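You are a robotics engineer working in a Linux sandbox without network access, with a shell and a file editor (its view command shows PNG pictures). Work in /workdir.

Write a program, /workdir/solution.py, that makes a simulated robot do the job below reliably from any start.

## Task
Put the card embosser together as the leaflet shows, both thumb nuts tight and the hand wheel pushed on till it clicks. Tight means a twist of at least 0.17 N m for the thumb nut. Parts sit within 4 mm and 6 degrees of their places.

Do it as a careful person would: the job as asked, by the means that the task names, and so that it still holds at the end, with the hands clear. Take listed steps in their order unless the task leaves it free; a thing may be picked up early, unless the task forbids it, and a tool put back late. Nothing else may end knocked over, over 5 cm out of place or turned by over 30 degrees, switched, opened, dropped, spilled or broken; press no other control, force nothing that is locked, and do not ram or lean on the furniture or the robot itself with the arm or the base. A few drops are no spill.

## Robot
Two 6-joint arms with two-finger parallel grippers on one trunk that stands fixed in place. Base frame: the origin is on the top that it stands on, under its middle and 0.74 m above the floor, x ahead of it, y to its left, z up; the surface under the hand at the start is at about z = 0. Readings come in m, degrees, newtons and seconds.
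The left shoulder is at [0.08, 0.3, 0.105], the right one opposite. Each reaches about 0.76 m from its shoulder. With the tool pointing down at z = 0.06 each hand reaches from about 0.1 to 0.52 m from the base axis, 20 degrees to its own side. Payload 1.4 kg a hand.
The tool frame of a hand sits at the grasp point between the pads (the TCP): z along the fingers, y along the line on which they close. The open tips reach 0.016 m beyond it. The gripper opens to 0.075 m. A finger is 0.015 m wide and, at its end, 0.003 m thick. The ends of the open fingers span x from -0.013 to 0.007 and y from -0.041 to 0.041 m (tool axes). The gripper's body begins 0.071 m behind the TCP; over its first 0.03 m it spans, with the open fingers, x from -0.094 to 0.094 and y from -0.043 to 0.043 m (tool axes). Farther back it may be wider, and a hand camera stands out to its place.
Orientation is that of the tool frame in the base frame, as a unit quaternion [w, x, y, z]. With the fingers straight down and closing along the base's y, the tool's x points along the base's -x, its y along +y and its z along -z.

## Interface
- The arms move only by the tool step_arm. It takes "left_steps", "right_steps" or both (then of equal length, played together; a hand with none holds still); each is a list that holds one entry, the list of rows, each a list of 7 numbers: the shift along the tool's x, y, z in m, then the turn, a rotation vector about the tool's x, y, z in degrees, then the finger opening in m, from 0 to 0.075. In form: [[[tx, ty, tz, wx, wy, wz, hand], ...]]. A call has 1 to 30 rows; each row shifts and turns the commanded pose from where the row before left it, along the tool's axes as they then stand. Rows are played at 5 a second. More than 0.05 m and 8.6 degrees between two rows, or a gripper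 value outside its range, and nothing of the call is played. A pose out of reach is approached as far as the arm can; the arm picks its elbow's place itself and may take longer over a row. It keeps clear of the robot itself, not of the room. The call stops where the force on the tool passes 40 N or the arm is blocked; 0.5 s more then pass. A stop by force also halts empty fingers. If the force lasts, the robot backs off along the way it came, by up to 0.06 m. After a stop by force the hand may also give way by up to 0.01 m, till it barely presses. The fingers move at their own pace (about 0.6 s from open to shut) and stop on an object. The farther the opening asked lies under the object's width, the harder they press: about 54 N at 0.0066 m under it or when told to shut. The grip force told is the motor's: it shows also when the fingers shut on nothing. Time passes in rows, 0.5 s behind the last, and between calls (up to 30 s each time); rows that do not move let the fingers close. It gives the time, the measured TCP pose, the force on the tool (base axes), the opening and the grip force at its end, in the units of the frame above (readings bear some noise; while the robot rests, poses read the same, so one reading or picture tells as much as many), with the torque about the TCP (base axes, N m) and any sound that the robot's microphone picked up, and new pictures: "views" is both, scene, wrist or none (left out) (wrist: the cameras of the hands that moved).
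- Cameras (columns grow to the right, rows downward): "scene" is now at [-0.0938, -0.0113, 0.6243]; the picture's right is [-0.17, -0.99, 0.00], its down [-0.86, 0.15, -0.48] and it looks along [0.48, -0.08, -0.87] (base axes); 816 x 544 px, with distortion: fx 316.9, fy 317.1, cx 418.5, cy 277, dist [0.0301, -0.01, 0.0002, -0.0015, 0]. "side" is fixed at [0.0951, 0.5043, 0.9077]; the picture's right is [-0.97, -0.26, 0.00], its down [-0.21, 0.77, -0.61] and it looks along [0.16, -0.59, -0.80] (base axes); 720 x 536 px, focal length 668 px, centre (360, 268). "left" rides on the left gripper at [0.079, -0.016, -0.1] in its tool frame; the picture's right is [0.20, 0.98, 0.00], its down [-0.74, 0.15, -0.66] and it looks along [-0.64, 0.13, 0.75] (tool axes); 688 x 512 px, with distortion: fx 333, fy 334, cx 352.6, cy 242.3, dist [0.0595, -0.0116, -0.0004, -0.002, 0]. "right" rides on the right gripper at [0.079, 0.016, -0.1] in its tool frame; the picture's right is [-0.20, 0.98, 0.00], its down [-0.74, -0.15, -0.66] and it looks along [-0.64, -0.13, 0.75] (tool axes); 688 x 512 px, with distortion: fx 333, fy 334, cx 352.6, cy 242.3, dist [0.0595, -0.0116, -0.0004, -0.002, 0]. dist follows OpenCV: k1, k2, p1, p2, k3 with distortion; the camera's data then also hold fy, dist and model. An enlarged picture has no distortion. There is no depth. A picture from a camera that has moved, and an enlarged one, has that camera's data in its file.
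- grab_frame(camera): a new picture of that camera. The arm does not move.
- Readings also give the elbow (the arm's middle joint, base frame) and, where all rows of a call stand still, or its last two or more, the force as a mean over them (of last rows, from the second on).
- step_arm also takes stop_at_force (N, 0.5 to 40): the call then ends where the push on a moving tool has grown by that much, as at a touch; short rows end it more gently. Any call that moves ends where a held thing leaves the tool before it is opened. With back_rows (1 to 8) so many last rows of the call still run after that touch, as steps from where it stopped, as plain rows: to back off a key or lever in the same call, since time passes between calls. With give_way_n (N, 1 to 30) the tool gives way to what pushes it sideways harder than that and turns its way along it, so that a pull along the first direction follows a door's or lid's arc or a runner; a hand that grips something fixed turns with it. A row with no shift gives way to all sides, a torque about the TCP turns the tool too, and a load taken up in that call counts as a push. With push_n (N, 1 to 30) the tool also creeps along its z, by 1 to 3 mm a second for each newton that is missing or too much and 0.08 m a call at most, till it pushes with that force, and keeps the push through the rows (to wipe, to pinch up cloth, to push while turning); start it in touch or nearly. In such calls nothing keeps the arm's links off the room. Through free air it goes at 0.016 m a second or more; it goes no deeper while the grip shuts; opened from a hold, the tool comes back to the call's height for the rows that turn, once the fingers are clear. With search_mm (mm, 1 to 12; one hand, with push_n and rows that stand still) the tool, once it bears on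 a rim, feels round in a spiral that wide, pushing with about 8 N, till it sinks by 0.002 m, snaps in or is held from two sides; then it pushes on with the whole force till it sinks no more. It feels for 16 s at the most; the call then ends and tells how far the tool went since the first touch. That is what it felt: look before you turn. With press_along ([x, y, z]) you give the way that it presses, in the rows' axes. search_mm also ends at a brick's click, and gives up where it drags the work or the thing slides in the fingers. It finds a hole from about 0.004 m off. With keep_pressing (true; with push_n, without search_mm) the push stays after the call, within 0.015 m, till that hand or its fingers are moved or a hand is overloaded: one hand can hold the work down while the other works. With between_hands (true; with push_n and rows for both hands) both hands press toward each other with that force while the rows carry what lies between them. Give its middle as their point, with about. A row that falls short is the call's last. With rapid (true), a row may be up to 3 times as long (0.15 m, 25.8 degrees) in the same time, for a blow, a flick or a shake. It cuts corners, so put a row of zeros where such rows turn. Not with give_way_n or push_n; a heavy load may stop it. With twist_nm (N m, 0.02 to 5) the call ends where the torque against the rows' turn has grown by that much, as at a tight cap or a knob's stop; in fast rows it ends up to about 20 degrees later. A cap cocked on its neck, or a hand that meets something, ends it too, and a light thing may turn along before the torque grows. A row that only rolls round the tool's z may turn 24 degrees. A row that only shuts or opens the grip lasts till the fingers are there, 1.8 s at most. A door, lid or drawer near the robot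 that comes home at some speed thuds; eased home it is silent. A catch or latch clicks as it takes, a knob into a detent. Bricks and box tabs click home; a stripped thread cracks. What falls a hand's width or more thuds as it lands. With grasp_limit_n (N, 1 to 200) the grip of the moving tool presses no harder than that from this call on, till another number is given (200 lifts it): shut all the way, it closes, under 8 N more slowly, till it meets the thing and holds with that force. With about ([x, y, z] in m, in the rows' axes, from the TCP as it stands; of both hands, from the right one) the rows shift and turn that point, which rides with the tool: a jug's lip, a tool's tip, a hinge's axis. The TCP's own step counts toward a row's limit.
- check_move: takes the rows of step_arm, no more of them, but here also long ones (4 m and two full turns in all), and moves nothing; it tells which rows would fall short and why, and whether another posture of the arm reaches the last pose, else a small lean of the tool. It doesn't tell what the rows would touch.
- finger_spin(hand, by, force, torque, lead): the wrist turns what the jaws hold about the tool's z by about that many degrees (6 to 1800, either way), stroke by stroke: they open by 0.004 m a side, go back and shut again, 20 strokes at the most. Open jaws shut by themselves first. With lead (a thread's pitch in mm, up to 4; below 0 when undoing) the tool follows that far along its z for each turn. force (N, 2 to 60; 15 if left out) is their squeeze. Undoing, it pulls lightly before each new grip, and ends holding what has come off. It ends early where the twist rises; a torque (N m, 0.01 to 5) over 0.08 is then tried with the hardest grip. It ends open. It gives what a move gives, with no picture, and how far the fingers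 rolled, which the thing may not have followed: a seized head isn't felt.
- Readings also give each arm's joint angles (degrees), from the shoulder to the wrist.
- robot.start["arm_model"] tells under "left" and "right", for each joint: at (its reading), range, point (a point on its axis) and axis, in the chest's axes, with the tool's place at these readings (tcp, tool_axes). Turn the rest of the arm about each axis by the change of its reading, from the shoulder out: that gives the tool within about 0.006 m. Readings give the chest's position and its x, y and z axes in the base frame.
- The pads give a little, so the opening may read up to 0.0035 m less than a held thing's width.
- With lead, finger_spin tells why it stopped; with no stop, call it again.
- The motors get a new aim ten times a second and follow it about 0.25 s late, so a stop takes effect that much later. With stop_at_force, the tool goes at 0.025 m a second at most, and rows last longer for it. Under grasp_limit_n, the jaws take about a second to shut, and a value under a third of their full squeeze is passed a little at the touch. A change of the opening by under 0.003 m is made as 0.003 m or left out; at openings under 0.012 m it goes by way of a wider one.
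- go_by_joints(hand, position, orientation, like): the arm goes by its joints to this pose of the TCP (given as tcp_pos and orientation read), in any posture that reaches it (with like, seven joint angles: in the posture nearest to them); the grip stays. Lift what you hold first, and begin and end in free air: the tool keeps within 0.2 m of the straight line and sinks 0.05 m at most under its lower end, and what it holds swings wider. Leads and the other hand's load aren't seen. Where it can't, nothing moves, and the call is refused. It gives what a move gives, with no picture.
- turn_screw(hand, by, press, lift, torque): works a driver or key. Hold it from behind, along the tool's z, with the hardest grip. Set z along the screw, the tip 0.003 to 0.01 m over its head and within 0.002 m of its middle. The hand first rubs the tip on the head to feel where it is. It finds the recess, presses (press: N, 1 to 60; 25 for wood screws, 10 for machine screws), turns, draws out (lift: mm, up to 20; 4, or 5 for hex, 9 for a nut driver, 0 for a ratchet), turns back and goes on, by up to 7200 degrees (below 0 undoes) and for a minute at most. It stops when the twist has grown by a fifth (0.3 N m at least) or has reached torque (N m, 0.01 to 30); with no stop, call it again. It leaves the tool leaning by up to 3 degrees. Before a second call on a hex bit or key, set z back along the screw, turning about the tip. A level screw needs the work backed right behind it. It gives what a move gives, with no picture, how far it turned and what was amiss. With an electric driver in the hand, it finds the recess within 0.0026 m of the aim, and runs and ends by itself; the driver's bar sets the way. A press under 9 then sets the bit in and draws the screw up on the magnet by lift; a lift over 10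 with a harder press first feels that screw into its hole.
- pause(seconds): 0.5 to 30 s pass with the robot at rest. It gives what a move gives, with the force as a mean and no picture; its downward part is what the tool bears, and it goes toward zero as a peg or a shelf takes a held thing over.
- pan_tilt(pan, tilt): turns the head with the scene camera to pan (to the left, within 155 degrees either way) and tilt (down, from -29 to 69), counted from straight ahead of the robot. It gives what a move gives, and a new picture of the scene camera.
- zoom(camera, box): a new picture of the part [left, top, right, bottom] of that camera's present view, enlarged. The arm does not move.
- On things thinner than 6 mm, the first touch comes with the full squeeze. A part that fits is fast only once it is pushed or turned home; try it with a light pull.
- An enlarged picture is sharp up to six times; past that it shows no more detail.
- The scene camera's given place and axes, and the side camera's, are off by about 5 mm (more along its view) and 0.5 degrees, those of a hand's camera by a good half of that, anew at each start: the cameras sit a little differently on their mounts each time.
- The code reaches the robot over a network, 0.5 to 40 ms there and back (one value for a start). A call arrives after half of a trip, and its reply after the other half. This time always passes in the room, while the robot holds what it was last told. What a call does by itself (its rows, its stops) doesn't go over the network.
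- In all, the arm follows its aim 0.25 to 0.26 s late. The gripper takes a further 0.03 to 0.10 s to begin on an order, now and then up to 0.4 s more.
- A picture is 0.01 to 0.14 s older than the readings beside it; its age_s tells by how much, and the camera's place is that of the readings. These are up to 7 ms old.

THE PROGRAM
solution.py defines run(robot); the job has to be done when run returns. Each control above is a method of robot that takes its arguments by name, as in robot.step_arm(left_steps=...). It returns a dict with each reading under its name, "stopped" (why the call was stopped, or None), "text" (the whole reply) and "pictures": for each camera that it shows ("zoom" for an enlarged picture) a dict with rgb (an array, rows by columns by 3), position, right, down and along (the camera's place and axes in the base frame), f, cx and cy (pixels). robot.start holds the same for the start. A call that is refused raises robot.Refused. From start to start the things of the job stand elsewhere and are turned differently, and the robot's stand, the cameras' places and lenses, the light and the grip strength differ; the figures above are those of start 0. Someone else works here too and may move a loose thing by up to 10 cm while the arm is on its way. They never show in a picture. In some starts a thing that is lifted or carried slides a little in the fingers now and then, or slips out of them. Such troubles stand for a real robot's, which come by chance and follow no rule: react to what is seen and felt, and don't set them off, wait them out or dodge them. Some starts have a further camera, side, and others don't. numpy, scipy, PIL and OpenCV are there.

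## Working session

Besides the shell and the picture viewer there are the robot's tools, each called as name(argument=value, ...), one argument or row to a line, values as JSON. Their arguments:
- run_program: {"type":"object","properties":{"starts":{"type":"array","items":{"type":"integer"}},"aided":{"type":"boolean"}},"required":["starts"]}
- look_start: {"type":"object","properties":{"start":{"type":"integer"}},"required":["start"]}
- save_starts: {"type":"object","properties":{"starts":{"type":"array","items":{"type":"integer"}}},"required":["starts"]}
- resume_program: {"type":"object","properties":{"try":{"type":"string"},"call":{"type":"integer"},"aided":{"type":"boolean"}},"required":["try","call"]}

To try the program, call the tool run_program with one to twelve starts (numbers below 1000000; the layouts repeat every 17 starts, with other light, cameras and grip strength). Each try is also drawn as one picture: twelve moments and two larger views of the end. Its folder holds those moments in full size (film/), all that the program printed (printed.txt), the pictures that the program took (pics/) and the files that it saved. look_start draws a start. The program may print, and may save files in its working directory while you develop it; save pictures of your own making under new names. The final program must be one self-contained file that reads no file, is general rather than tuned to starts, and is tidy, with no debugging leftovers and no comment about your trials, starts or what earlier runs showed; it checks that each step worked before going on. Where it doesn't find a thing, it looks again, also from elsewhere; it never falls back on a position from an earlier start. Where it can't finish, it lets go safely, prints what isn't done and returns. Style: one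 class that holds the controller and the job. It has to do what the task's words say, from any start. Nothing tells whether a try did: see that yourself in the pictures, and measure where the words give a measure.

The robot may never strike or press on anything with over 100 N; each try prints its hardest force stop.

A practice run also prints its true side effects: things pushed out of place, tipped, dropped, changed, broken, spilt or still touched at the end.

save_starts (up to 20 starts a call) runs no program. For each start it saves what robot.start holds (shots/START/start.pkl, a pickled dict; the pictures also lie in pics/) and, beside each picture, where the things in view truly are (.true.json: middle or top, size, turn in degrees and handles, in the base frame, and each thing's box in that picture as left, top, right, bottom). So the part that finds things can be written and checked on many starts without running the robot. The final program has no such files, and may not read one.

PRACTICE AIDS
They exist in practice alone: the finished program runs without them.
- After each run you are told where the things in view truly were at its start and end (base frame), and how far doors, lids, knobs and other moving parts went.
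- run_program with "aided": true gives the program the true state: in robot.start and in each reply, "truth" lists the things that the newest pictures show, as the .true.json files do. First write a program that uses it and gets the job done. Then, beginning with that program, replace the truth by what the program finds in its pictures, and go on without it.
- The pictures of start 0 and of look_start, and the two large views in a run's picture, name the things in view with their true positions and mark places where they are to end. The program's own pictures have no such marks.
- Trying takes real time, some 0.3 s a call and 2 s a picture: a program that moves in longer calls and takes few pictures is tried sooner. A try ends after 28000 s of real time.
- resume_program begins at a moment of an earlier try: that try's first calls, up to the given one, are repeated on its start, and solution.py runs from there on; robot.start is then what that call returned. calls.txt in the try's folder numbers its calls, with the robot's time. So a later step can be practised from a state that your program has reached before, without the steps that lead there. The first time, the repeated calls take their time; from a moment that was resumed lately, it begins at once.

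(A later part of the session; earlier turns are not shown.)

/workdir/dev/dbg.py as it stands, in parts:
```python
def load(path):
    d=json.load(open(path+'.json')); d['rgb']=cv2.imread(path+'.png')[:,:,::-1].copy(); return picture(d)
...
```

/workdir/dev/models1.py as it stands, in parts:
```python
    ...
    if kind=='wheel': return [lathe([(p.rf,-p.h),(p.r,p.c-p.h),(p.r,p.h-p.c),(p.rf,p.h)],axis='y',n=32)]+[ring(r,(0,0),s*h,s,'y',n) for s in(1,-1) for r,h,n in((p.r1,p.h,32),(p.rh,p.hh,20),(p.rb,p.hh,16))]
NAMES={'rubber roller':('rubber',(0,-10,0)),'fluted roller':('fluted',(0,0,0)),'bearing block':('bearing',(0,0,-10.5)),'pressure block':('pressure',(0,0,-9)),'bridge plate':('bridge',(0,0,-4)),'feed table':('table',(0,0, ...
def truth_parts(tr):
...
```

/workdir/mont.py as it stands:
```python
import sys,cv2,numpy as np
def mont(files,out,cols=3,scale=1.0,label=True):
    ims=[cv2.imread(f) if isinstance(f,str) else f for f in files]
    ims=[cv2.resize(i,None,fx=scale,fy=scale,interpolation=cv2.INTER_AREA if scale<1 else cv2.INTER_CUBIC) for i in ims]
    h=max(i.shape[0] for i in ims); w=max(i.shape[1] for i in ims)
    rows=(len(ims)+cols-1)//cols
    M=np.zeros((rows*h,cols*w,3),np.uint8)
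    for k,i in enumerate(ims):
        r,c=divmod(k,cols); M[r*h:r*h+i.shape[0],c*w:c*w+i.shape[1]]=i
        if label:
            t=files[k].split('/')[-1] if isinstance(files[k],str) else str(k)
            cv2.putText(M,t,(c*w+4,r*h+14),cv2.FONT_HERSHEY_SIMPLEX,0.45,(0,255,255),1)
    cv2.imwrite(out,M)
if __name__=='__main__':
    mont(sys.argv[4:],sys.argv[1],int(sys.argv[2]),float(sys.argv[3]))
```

View /workdir/v/m.png

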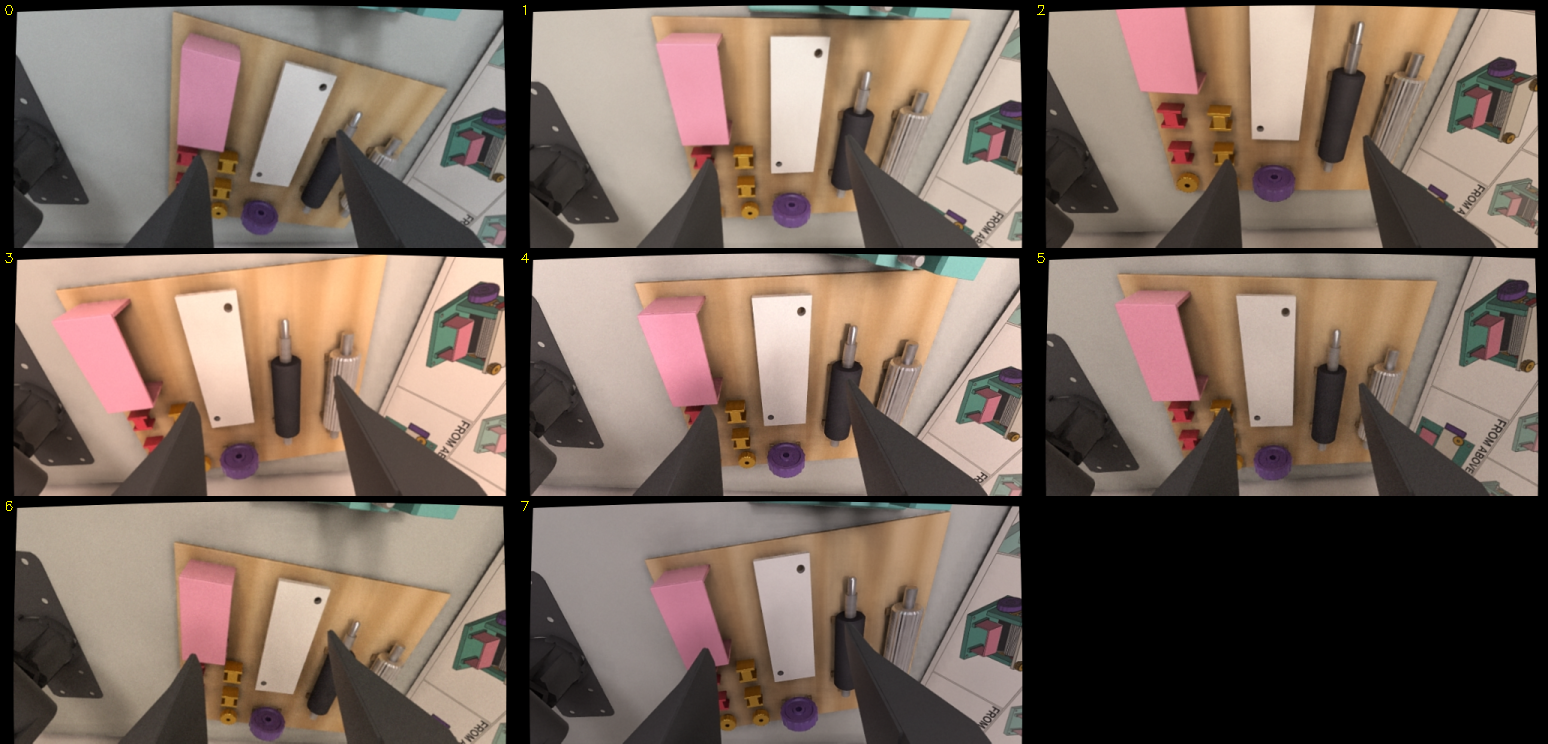

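```bash
mkdir -p /workdir/src && cd /workdir/src && cat > a_lib.py <<'E'
"""Puts the card embosser together with the right arm, guided by its wrist camera.

Things are found by fitting the edges of their models to the camera's pictures. A held part
and the frame are measured in the same picture, so the arm's own errors drop out of each fit.
Poses are 4x4 matrices in metres; model sizes are written in millimetres.
"""
from types import SimpleNamespace as Record

import cv2
import numpy as np
from numpy.lib.stride_tricks import sliding_window_view
from scipy.spatial.transform import Rotation

MM = 1e-3
DEG = np.pi / 180
X, Y, Z = np.eye(3)


# ---------------------------------------------------------------- rigid motions

def rotation(vector):
    return cv2.Rodrigues(np.asarray(vector, float))[0]


def rotation_vector(matrix):
    return Rotation.from_matrix(matrix[:3, :3]).as_rotvec()


def pose(axes=np.eye(3), place=(0, 0, 0)):
    matrix = np.eye(4)
    matrix[:3, :3], matrix[:3, 3] = axes, place
    return matrix


def shift(*millimetres):
    return pose(place=np.ravel(millimetres) * MM)


def turn(axis, degrees, about=np.zeros(3)):
    axes = rotation(axis * degrees * DEG)
    return pose(axes, about - axes @ about)


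def inverse(matrix):
    return pose(matrix[:3, :3].T, -matrix[:3, :3].T @ matrix[:3, 3])


def apply(matrix, points):
    return points @ matrix[:3, :3].T + matrix[:3, 3]


def difference(new, old):
    """Shift and rotation vector that lead from one pose to another."""
    return np.r_[new[:3, 3] - old[:3, 3], rotation_vector(new[:3, :3] @ old[:3, :3].T)]


def moved(matrix, step):
    return pose(rotation(step[3:]) @ matrix[:3, :3], matrix[:3, 3] + step[:3])


def norm(vectors):
    return np.linalg.norm(vectors, axis=-1)


def unit(vectors):
    return vectors / (norm(vectors)[..., None] + 1e-12)


# ---------------------------------------------------------------- shapes

def solid(corners, faces, smooth=()):
    """A convex piece. Its smooth edges show only where they form the outline."""
    corners = np.asarray(corners, float) * MM
    planes, owners = [], {}
    for index, face in enumerate(faces):
        rim = corners[face] - corners[face[0]]
        normal = unit(np.cross(rim, np.roll(rim, -1, 0)).sum(0) / MM ** 2)
        normal *= np.sign(normal @ (corners[face[0]] - corners.mean(0)))
        planes.append([*normal, -normal @ corners[face[0]]])
        for ends in zip(face, np.roll(face, -1)):
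            owners.setdefault(tuple(sorted(ends)), []).append(normal)
    edges = [(corners[a], corners[b], *sides, (a, b) not in smooth)
             for (a, b), sides in owners.items()]
    middle = corners.mean(0)
    return Record(edges=edges, corners=corners, planes=np.array(planes), middle=middle,
                  radius=norm(corners - middle).max())


def stack(*sections, axis=2, smooth=False):
    """The convex piece through outlines, each given as (points, place on the axis)."""
    n, m = len(sections[0][0]), len(sections)
    corners = [np.roll([*point, at], axis + 1) for outline, at in sections for point in outline]
    faces = [list(range(n)), list(range((m - 1) * n, m * n))]
    faces += [[j + i, j + (i + 1) % n, j + n + (i + 1) % n, j + n + i]
              for j in range(0, (m - 1) * n, n) for i in range(n)]
    return solid(corners, faces, {(i, i + n) for i in range((m - 1) * n)} if smooth else ())


def rectangle(x0, x1, y0, y1):
    return [(x0, y0), (x1, y0), (x1, y1), (x0, y1)]


def circle(radius, at=(0, 0), n=24):
    angles = np.arange(n) * 2 * np.pi / n
    return at + np.c_[np.cos(angles), np.sin(angles)] * radius * 2 / (1 + np.cos(np.pi / n))


def prism(outline, low, high, axis=2):
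    return stack((outline, low), (outline, high), axis=axis)


def box(x0, x1, y0, y1, z0, z1):
    return prism(rectangle(x0, x1, y0, y1), z0, z1)


def lathe(*profile, at=(0, 0), axis=2, n=24):
    return stack(*[(circle(r, at, n), h) for r, h in profile], axis=axis, smooth=True)


def lines(pairs, normal):
    """Edges drawn on a surface, without a body of their own."""
    return Record(planes=None, edges=[(np.multiply(a, MM), np.multiply(b, MM), normal, normal, True)
                                      for a, b in pairs])


def loop(outline, at, side=1, axis=2):
    points = np.array([np.roll([*point, at], axis + 1) for point in outline])
    return lines(zip(points, np.roll(points, -1, 0)), side * np.eye(3)[axis])


def shape(pieces, spacing=1.0):
    """Pieces joined to a model, with points along its edges and inside it."""
    start, end, one, other, sharp = map(np.array, zip(*[e for p in pieces for e in p.edges]))
    counts = np.maximum(1, norm(end - start) / (spacing * MM)).astype(int)
    edge = np.repeat(np.arange(len(counts)), counts)
    along = np.concatenate([(np.arange(count) + 0.5) / count for count in counts])
    points = start[edge] + along[:, None] * (end - start)[edge]
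    solids = [piece for piece in pieces if piece.planes is not None]
    random, inside = np.random.default_rng(0), np.zeros((0, 3))
    if solids:
        sizes = np.array([np.sort(np.ptp(s.corners, axis=0))[1:].prod() for s in solids]) ** 1.5
        inside = np.array([s.middle + 0.7 * (random.choice(s.corners) - s.middle)
                           for s in random.choice(solids, 40, p=sizes / sizes.sum())])
    middle = (points.min(0) + points.max(0)) / 2
    return Record(points=points, tangents=unit(end - start)[edge], sharp=sharp[edge],
                  sides=np.stack([one[edge], other[edge]]), solids=solids, inside=inside,
                  probes=points[::max(1, round(3 / spacing))], middle=middle,
                  radius=norm(points - middle).max())


def gap_between(first, first_pose, second, second_pose, enough=0.03):
    """How far two shapes stand apart (below zero: overlap), up to enough."""
    least = enough
    for a, a_pose, b, b_pose in ((first, first_pose, second, second_pose),
                                 (second, second_pose, first, first_pose)):
        points = apply(inverse(b_pose) @ a_pose, a.probes)
        points = points[norm(points - b.middle) < b.radius + least]
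        for piece in b.solids if len(points) else ():
            near = points[norm(points - piece.middle) < piece.radius + max(least, 0)]
            if len(near):
                least = min(least, (near @ piece.planes[:, :3].T + piece.planes[:, 3]).max(1).min())
    return least


# ---------------------------------------------------------------- models

def frame_pieces():
    """X leads away from the robot, Y along the rollers to the left, Z up from the table."""
    pieces = [box(-87.6, 51.6, -72.35, 72.35, 0, 11.3)]
    for s in (1, -1):
        pieces += [prism([(12, t * 6.5), (12, t * 30), (100, t * 30), (100, t * 8.5), (96.8, t * 6.5)],
                         s * 54, s * 66, axis=1) for t in (1, -1)]
        pieces += [box(-7.5, 7.5, s * 53.99, s * 66.01, 12, 38),
                   prism([(s * 54, 12), (s * 50.4, 12), (s * 50.4, 33), (s * 54, 36.2)], -14, 14, axis=0),
                   lathe((3, 100), (3, 118), (2, 119), at=(s * 17, s * 60), n=16),
                   box(-80, -28, s * 36, s * 47, 12, 20),
                   loop(rectangle(-78, -30, s * 38, s * 45), 20)]
        pieces += [loop(circle(3.7, (x, s * 62.7), 16), 13.5) for x in (-78.2, 41.8)]
    return pieces


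def block_pieces(height):
    return [box(-11, 11, 6.6, 9.7, 0, height), box(-11, 11, -6.6, -9.7, 0, height),
            box(-6, 6, -6.8, 6.8, 0.01, height - 0.01)]


def part_pieces(kind):
    """Each part in the attitude that it has in the finished embosser."""
    if kind == 'feed table':
        return [box(-22, 22, -43, 43, 45, 48)] + [
            box(-21.99, 21.99, s * 40, s * 43.01, 0, 47.99) for s in (1, -1)]
    if kind == 'rubber roller':
        return [lathe((16, -48), (16, 48), axis=1, n=32), lathe((6, -70), (6, -48), axis=1),
                lathe((6, 48), (6, 72), axis=1), lathe((4, 72), (4, 87), (2, 90), axis=1)]
    if kind == 'fluted roller':
        return [lathe((12.8, -49.6), (16, -47.8), (16, 47.8), (12.8, 49.6), axis=1, n=32)] + [
            lathe((6, s * 49.6), (6, s * 70), axis=1) for s in (1, -1)]
    if kind == 'bridge plate':
        return [box(-26, 26, -73, 73, 0, 8)] + [loop(circle(3.5, (s * 17, s * 60), 16), 8) for s in (1, -1)]
    if kind == 'thumb nut':
        return [lathe((12.2, 4.3), (12.2, 14)), lathe((8, 0), (8, 4.3)), loop(circle(3.2, n=16), 14)]
    if kind == 'hand wheel':
        return [lathe((24, -9), (25.6, -7), (25.6, 7), (24, 9), axis=1, n=32)] + [
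            loop(circle(r), s * 9, s, axis=1) for s in (1, -1) for r in (19.8, 7.9, 4.3)]
    return block_pieces({'bearing block': 21, 'pressure block': 18}[kind])


def hand_pieces(opening):
    """The gripper in tool axes: two fingers, its body and the camera on its stalk."""
    half, pieces = opening / MM / 2, []
    for s in (1, -1):
        tip, knee, root = [(rectangle(back, 7, s * half, s * (half + thick)), z) for back, thick, z in
                           ((-5.5, 2.8, 15.7), (-28.8, 7.5, -11), (-70, 26, -58))]
        pieces += [stack(tip, knee), stack(knee, root)]
    return pieces + [box(-92, 15, -52, 52, -100, -58), box(-120, 10, -43, 43, -190, -100),
                     box(10, 66, 4, 28, -135, -105), box(66, 98, 2, 30, -122, -104)]


def finger_outline(opening):
    """The stretches of the fingers' edges that the wrist camera sees against the room."""
    pairs = []
    for s in (1, -1):
        tip_out, knee, root, tip_in, heel, back = [
            np.array([x, s * (opening / MM / 2 + y), z]) for x, y, z in
            ((7, 2.77, 15.7), (7, 7.5, -11), (7, 24.6, -52), (7, 0, 15.7), (-5.5, -0.3, 15.7),
             (-64.6, 2.7, -52))]
        pairs += [(a + u * (b - a), a + v * (b - a)) for a, b, u, v in (
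            (tip_out, knee, 0.05, 0.95), (knee, root, 0.05, 0.6), (tip_in, tip_out, 0.3, 0.7),
            (tip_in, heel, 0.15, 0.85), (heel, back, 0.04, 0.6))]
    return shape([lines(pairs, X)], 0.7)


# Bounds of log(red / green), log(blue / green) and log(brightness), against the table's grey.
BRASS = ((0.1, -4, -3), (0.68, -0.5, 1))
COLOURS = {
    'frame': ((-1, -0.18, -3), (-0.18, 0.15, 1)),
    'feed table': ((0.17, -0.1, -3), (0.68, 0.32, 1)),
    'rubber roller': ((-0.15, -0.2, -4), (0.25, 0.25, -0.65)),
    'fluted roller': ((-0.1, -0.2, -1.5), (0.16, 0.1, 1)),
    'bearing block': BRASS,
    'pressure block': ((0.62, -0.35, -3), (2, 0.4, 1)),
    'bridge plate': ((-0.14, -0.1, -0.4), (0.1, 0.12, 1)),
    'thumb nut': BRASS,
    'hand wheel': ((0.05, 0.35, -3), (0.6, 1.2, 1)),
}


# ---------------------------------------------------------------- pictures

def picture(shot, eye, white=None):
    """An undistorted shot, taken by a camera at the pose eye."""
    image = cv2.GaussianBlur(shot['rgb'].astype(np.float32), (0, 0), 0.8)
    tone = np.log(np.dstack([(image[..., [0, 2]] + 3) / (image[..., 1:2] + 3), image.mean(2) + 3]))
    if white is None:
        grey = (image.min(2) > 70) & (image.max(2) < 250) & (np.abs(tone[..., :2]).max(2) < 0.25)
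        white = np.median(tone[grey], axis=0) if grey.any() else np.array([0, 0, 5.1])
    return Record(image=image, tone=tone - white, white=white, eye=eye, f=shot['f'], maps={},
                  centre=np.array([shot['cx'], shot['cy']]) - 0.5, size=np.array(image.shape[1::-1]))


def project(pic, points):
    local = apply(inverse(pic.eye), points)
    return local[..., :2] / np.maximum(local[..., 2:], 0.01) * pic.f + pic.centre


def ray(pic, pixel):
    return pic.eye[:3, :3] @ np.r_[(pixel - pic.centre) / pic.f, 1]


def in_picture(pic, pixels):
    return ((pixels > 3) & (pixels < pic.size - 4)).all(-1)


def hidden(pic, points, model, at):
    """Which of the points lie behind the model."""
    back = inverse(at)
    eye = apply(back, pic.eye[:3, 3])
    rays = apply(back, points) - eye
    lengths, rays = norm(rays), unit(rays)
    behind = np.zeros(len(points), bool)
    for piece in model.solids:
        offset = piece.middle - eye
        reach = rays @ offset
        near = np.flatnonzero(~behind & (offset @ offset - reach ** 2 < piece.radius ** 2)
                              & (reach - piece.radius < lengths))
        if len(near):
            slope = rays[near] @ piece.planes[:, :3].T
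            slope[np.abs(slope) < 1e-9] = 1e-9
            cut = -(piece.planes[:, :3] @ eye + piece.planes[:, 3] + 0.05 * MM) / slope
            enter, leave = np.where(slope < 0, cut, 0).max(1), np.where(slope > 0, cut, 9).min(1)
            behind[near] = (enter < leave) & (enter < lengths[near])
    return behind


def visible(pic, model, at, blockers=()):
    """The model's edge points that show, and their share of those that face the camera."""
    facing = (model.sides * (apply(inverse(at), pic.eye[:3, 3]) - model.points)).sum(2) > 0
    shown = np.flatnonzero(np.where(model.sharp, facing.any(0), facing[0] != facing[1]))
    shown = shown[~hidden(pic, apply(at, model.points[shown]), model, at)]
    total = len(shown)
    shown = shown[in_picture(pic, project(pic, apply(at, model.points[shown])))]
    for blocker in blockers:
        shown = shown[~hidden(pic, apply(at, model.points[shown]), *blocker)]
    return shown, len(shown) / max(total, 1)


def edge_pixels(pic, model, at, shown):
    """Where edge points fall in the picture, and the edges' normals there."""
    pixels = project(pic, apply(at, model.points[shown]))
    along = unit(project(pic, apply(at, model.points[shown] + 1e-4 * model.tangents[shown])) - pixels)
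    return pixels, along[:, ::-1] * (-1, 1)


def edges_across(pic, pixels, normals, reach):
    """Offsets and strengths of the four strongest edges across each point."""
    steps = np.arange(-reach - 2.0, reach + 3)
    profile = 0
    for side in (-2, 0, 2):
        spots = (pixels + side * normals[:, ::-1] * (1, -1))[:, None] + steps[:, None] * normals[:, None]
        profile += cv2.remap(pic.image, spots.astype(np.float32), None, cv2.INTER_LINEAR,
                             borderMode=cv2.BORDER_REPLICATE) / 3
    slope = norm(profile[:, 2:] - profile[:, :-2]) / 2
    before, here, after = slope[:, :-2], slope[:, 1:-1], slope[:, 2:]
    strength = here * 8 / np.sqrt(profile[:, 2:-2].mean(2) + 4)
    strength[(here < before) | (here <= after) | (strength < 2)] = 0
    offsets = steps[2:-2] + 0.5 * (before - after) / np.minimum(before - 2 * here + after, -1e-6)
    best = np.argsort(-strength, axis=1)[:, :4]
    return np.take_along_axis(offsets, best, 1), np.take_along_axis(strength, best, 1)


def belief(millimetres, degrees, axes=np.eye(3)):
    """How firmly a fit keeps to its expected pose, from the errors expected along the axes."""
    spread = np.r_[np.broadcast_to(millimetres, 3) * MM, np.broadcast_to(degrees, 3) * DEG]
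    both = np.kron(np.eye(2), axes[:3, :3])
    return both @ np.diag(spread ** -2.0) @ both.T


def fit(pic, model, at, firmness, blockers=(), expected=None, widths=(6, 4, 2.5, 1.5, 1)):
    """Draws the model onto the picture's edges. Gives its pose, the share of its shown
    edges that were found, and the share that shows."""
    middle = pose(place=model.middle)
    expected = (at if expected is None else expected) @ middle
    for width in widths:
        shown, share = visible(pic, model, at, blockers)
        if len(shown) < 12:
            return Record(pose=at, match=0.0, share=share)
        start, normals = edge_pixels(pic, model, at, shown)
        offsets, strengths = edges_across(pic, start, normals, int(2.5 * width + 2))
        rows = np.arange(len(shown))
        for _ in range(5):
            points = apply(at, model.points[shown])
            misses = offsets - ((project(pic, points) - start) * normals).sum(1)[:, None]
            weights = np.minimum(strengths / 8, 1) / (1 + (misses / width) ** 2) ** 2
            best = weights.argmax(1)
            miss, weight = misses[rows, best], weights[rows, best] / (10 * max(width / 2, 0.7) ** 2)
            local = apply(inverse(pic.eye), points)
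            pull = np.c_[normals, -(normals * local[:, :2]).sum(1) / local[:, 2]] * pic.f / local[:, 2:]
            pull = pull @ pic.eye[:3, :3].T
            jacobian = np.c_[pull, np.cross(points - apply(at, model.middle), pull)]
            step = np.linalg.solve(jacobian.T @ (jacobian * weight[:, None]) + firmness,
                                   jacobian.T @ (weight * miss) + firmness @ difference(expected, at @ middle))
            at = moved(at @ middle, step) @ inverse(middle)
    found = (np.abs(miss) < max(1.5, 0.4 * MM * pic.f / local[:, 2].mean())) & (weight > 0)
    return Record(pose=at, match=found.mean(), share=share)


def painted(pic, kind):
    """Which pixels have the colour of that kind of thing."""
    if kind not in pic.maps:
        low, high = COLOURS[kind]
        pic.maps[kind] = ((pic.tone > low) & (pic.tone < high)).all(2).astype(np.float32)
    return pic.maps[kind]


def colour_share(pic, kind, model, at, blockers=()):
    points = apply(at, model.inside)
    for blocker in blockers:
        points = points[~hidden(pic, points, *blocker)]
    pixels = project(pic, points)
    columns, rows = np.round(pixels[in_picture(pic, pixels)]).astype(int).T
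    return painted(pic, kind)[rows, columns].mean() if len(rows) else 0.0


def windows(pic, kind, level, half):
    """Shrunk maps of edges in eight directions and of the kind's colour, as sliding windows."""
    def shrunk(image):
        return cv2.resize(image, None, fx=1 / level, fy=1 / level, interpolation=cv2.INTER_AREA)

    if (kind, level, half) not in pic.maps:
        small = shrunk(np.sqrt(pic.image + 4) * 2)
        gx, gy = cv2.Sobel(small, -1, 1, 0), cv2.Sobel(small, -1, 0, 1)
        xx, xy, yy = (gx * gx).sum(2), (gx * gy).sum(2), (gy * gy).sum(2)
        maps = [np.clip((np.cos(a) * (xx - yy) + 2 * np.sin(a) * xy) / (xx + yy + 9), 0, 1) ** 2
                * np.minimum((xx + yy) / 100, 1) ** 0.25 for a in np.arange(8) * np.pi / 4]
        maps.append(shrunk(painted(pic, kind)) if kind else np.ones_like(xx))
        maps = np.pad(np.float32(maps), ((0, 0), (half, half + 2), (half, half + 2)))
        pic.maps[kind, level, half] = sliding_window_view(maps, (2 * half + 1,) * 2, axis=(1, 2))
    return pic.maps[kind, level, half]


def slide(pic, kind, model, at, reach, blockers=(), level=2, across=Z):
    """The best shift of the model by up to reach pixels, square to across, and its score."""
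    shown, share = visible(pic, model, at, blockers)
    inside = project(pic, apply(at, model.inside))
    inside = inside[in_picture(pic, inside)]
    if len(shown) < 12 or (kind and not len(inside)):
        return Record(pose=at, score=0.0, share=0.0)
    pixels, normals = edge_pixels(pic, model, at, shown[::max(1, len(shown) // 200)])
    half = int(reach / level) + 1
    maps = windows(pic, kind, level, half)
    direction = np.round(np.arctan2(normals[:, 1], normals[:, 0]) * 8 / np.pi).astype(int) % 8
    weight = (np.bincount(direction, minlength=8) + 8.0)[direction] ** -0.5
    columns, rows = ((pixels + 0.5) // level).astype(int).T
    score = np.tensordot(weight / weight.sum(), maps[direction, rows, columns], 1)
    if kind:
        columns, rows = ((inside + 0.5) // level).astype(int).T
        score *= 0.25 + 0.75 * maps[8, rows, columns].mean(0)
    steps = np.linspace(-1, 1, 2 * half + 1)
    score *= 1 - 0.05 * (steps[:, None] ** 2 + steps ** 2)
    row, column = np.unravel_index(score.argmax(), score.shape)
    spot, eye = apply(at, model.points[shown]).mean(0), pic.eye[:3, 3]
    way = ray(pic, project(pic, spot) + level * (np.array([column, row]) - half))
    step = eye + way * ((spot - eye) @ across) / (way @ across) - spot
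    return Record(pose=pose(place=step) @ at, score=score[row, column], share=share)
E
cat > /workdir/dev/dbg2.py <<'E'
import sys,pickle,json,time,glob; sys.path.insert(0,'/workdir')
from mont import mont
np.set_printoptions(precision=4,suppress=True,linewidth=170)
def undist(d):
    if 'dist' not in d: return d
    Km=np.array([[d['f'],0,d['cx']-.5],[0,d.get('fy',d['f']),d['cy']-.5],[0,0,1]]);Kn=Km.copy();Kn[1,1]=d['f']
    m=cv2.initUndistortRectifyMap(Km,np.array(d['dist'],float),None,Kn,d['rgb'].shape[1::-1],cv2.CV_32FC1)
    return dict(d,rgb=cv2.remap(d['rgb'],*m,cv2.INTER_LINEAR,borderMode=cv2.BORDER_REPLICATE))
def eye_of(d): return pose(Rotation.from_matrix(np.c_[d['right'],d['down'],d['along']]).as_matrix(),d['position'])
def draw(pic,items,blockers=(),scale=1):
    im=cv2.resize(np.clip(pic.image,0,255).astype(np.uint8)[:,:,::-1].copy(),None,fx=scale,fy=scale,interpolation=cv2.INTER_CUBIC)
    for i,(sh,T) in enumerate(items):
        k,_=visible(pic,sh,T,[x for j,x in enumerate(items) if j!=i]+list(blockers)); uv=(project(pic,apply(T,sh.points[k]))+.5)*scale-.5
        for u,v in uv: cv2.circle(im,(int(u*16),int(v*16)),9,[(0,0,255),(0,255,0),(255,0,0),(0,255,255),(255,0,255)][i%5],-1,cv2.LINE_AA,4)
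    return im
E
cd /workdir/dev; cat > t20.py <<'E'
exec(open('../src/a_lib.py').read());exec(open('dbg2.py').read())
S=pickle.load(open('../shots/1/start.pkl','rb'));m=S['arm_model']['right']
for k in m: print(k,np.array(m[k]).round(4).tolist())
print(S['text'][-600:] if 'text' in S else S.keys())
E
python3 t20.py
```

```text
at [0.63, 25.89, 0.0, 73.8, 81.56, 89.11, 0.91]
range [[-148.0, 173.0], [-88.0, 118.0], [0.0, 0.0], [2.0, 175.0], [-88.0, 88.0], [2.0, 178.0], [-118.0, 118.0]]
point [[0.06, -0.3, -0.0409], [0.08, -0.2998, 0.0], [0.08, -0.2998, 0.0], [0.1953, -0.2985, 0.2375], [0.4469, -0.2957, 0.2554], [0.4847, -0.2953, 0.1806], [0.4445, -0.2952, 0.1462]]
axis [[0.0, 0.0, 1.0], [-0.011, 0.9999, 0.0], [0.0, 0.0, 0.0], [-0.011, 0.9999, 0.0], [-0.011, 0.9999, 0.0], [-0.9997, -0.011, 0.0218], [-0.022, 0.0154, -0.9996]]Traceback (most recent call last):
  File "/workdir/dev/t20.py", line 3, in <module>
    for k in m: print(k,np.array(m[k]).round(4).tolist())
                        ~~~~~~~~~~~~~~~~~~~~^^^
numpy._core._exceptions._UFuncOutputCastingError: Cannot cast ufunc 'multiply' output from dtype('float64') to dtype('bool') with casting rule 'same_kind'
```

```bash
cd /workdir/dev; cat e4.py | head -30; python3 -c "
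import pickle
S=pickle.load(open('../shots/1/start.pkl','rb'));print(S.keys());print(S['arm_model']['right'].keys(), S['chest position'])
L=pickle.load(open('../runs/009_start1/log.pkl','rb'));print(L['f1'][1]['text']);print(L['f1'][1].keys())"; cat ../runs/009_start1/printed.txt | tail -8 | cut -c1-220
```

```text
def run(robot):
    a=A(robot);l=A(robot,'left');out={}
    def chk(T):
        D=inv(a.cmd)@T
        r=robot.check_move(right_steps=[[[*map(float,D[:3,3]),*map(float,np.degrees(rvec(D[:3,:3]))),0.04]]]);return r
    r=chk(TP([0.183,-0.31,0.03],7,0));print(r)
    for x in (0.183,0.2,0.22,0.24,0.26):
        for t in (-30,-20,-10,0,10,20):
            r=chk(TP([x,-0.31,0.03],7,t));print(x,t,round(a.K.margin(TP([x,-0.31,0.03],7,t))),r['text'][:150].replace('\n',' '))
    l.go(TP([0.35,0.45,0.17],20,15))
    a.go(TP([0.36,-0.25,0.18],0,15))
    def sz(n,P,half):
        c=robot.start['pictures']['scene'];q=np.c_[c['right'],c['down'],c['along']].T@(P-c['position']);u=c['f']*q[0]/q[2]+c['cx'];v=c['f']*q[1]/q[2]+c['cy'];w=c['f']*half/q[2]
        out[n]=(a.zoom([u-w*1.5,v-w,u+w*1.5,v+w],'scene'),a.pose())
    a.go(TP([0.30,-0.20,0.13],-30,0),hold=2); sz('a',np.array([0.30,-0.2,0.2]),0.11)
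    a.go(TP([0.30,-0.20,0.13],60,0),hold=2); sz('b',np.array([0.30,-0.2,0.2]),0.11)
    a.go(TP([0.30,-0.20,0.13],15,0),op=0.0,hold=4); sz('c',np.array([0.30,-0.2,0.2]),0.11)
    a.go(TP([0.30,-0.20,0.18],80,10,20))
    a.go(TP([0.17,-0.08,0.16],110,0),hold=2)
    for op in (0.075,0.05,0.025,0.0):
        a.go(a.cmd,op=op,hold=4);out[op]=(a.zoom([130,120,560,440]),a.pose(),a.st['right_opening'])
    pickle.dump(out,open('log.pkl','wb'))
dict_keys(['stopped', 'text', 't', 'left_tcp_pos', 'left_orientation', 'left_contact_force', 'left_moment', 'left_opening', 'left_gripper_force', 'left_joint angles', 'left_elbow', 'right_tcp_pos', 'right_orientation', 'right_contact_force', 'right_moment', 'right_opening', 'right_gripper_force', 'right_joint angles', 'right_elbow', 'chest position', 'chest axes', 'head pan, tilt', 'pictures', 'arm_model'])
dict_keys(['at', 'range', 'point', 'axis', 'slides', 'tcp', 'tool_axes']) [0.0001, 0.0001, 0.105]
t: 7.8
left_tcp_pos: [0.3974, 0.2927, 0.1124]
left_orientation: [-0.006, -0.001, 1.0, -0.008]
left_contact_force: [0.7, 0.1, 0.1]
left_mean force: [-0.11, 0.02, 0.16]
left_moment: [-0.02, -0.06, 0.02]
left_opening: 0.0749
left_gripper_force: 0.1
left_joint angles: [0.7, 25.1, 0.0, 76.8, 78.7, 89.1, 0.8]
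left_elbow: [0.192, 0.2981, 0.344]
right_tcp_pos: [0.3458, -0.0897, 0.1815]
right_orientation: [0.047, 0.531, 0.84, 0.103]
right_contact_force: [-1.8, -1.3, -2.2]
right_mean force: [-1.95, -1.15, -2.01]
right_moment: [-0.01, 0.0, 0.0]
right_opening: 0.0749
right_gripper_force: 0.0
right_joint angles: [28.7, 6.0, 0.0, 87.1, 74.0, 88.9, 93.4]
right_elbow: [0.1019, -0.277, 0.368]
right joints allow a turn about the tool's z of: [20.0, -220.0]
chest position: [0.0001, 0.0001, 0.105]
chest axes: [[1.0, 0.0, 0.0], [0.0, 1.0, 0.0], [0.0, 0.0, 1.0]]
head pan, tilt: [-22.0, 45.6]
dict_keys(['stopped', 'text', 't', 'left_tcp_pos', 'left_orientation', 'left_contact_force', 'left_mean force', 'left_moment', 'left_opening', 'left_gripper_force', 'left_joint angles', 'left_elbow', 'right_tcp_pos', 'right_orientation', 'right_contact_force', 'right_mean force', 'right_moment', 'right_opening', 'right_gripper_force', 'right_joint angles', 'right_elbow', "right joints allow a turn about the tool's z of", 'chest position', 'chest axes', 'head pan, tilt', 'truth'])
```

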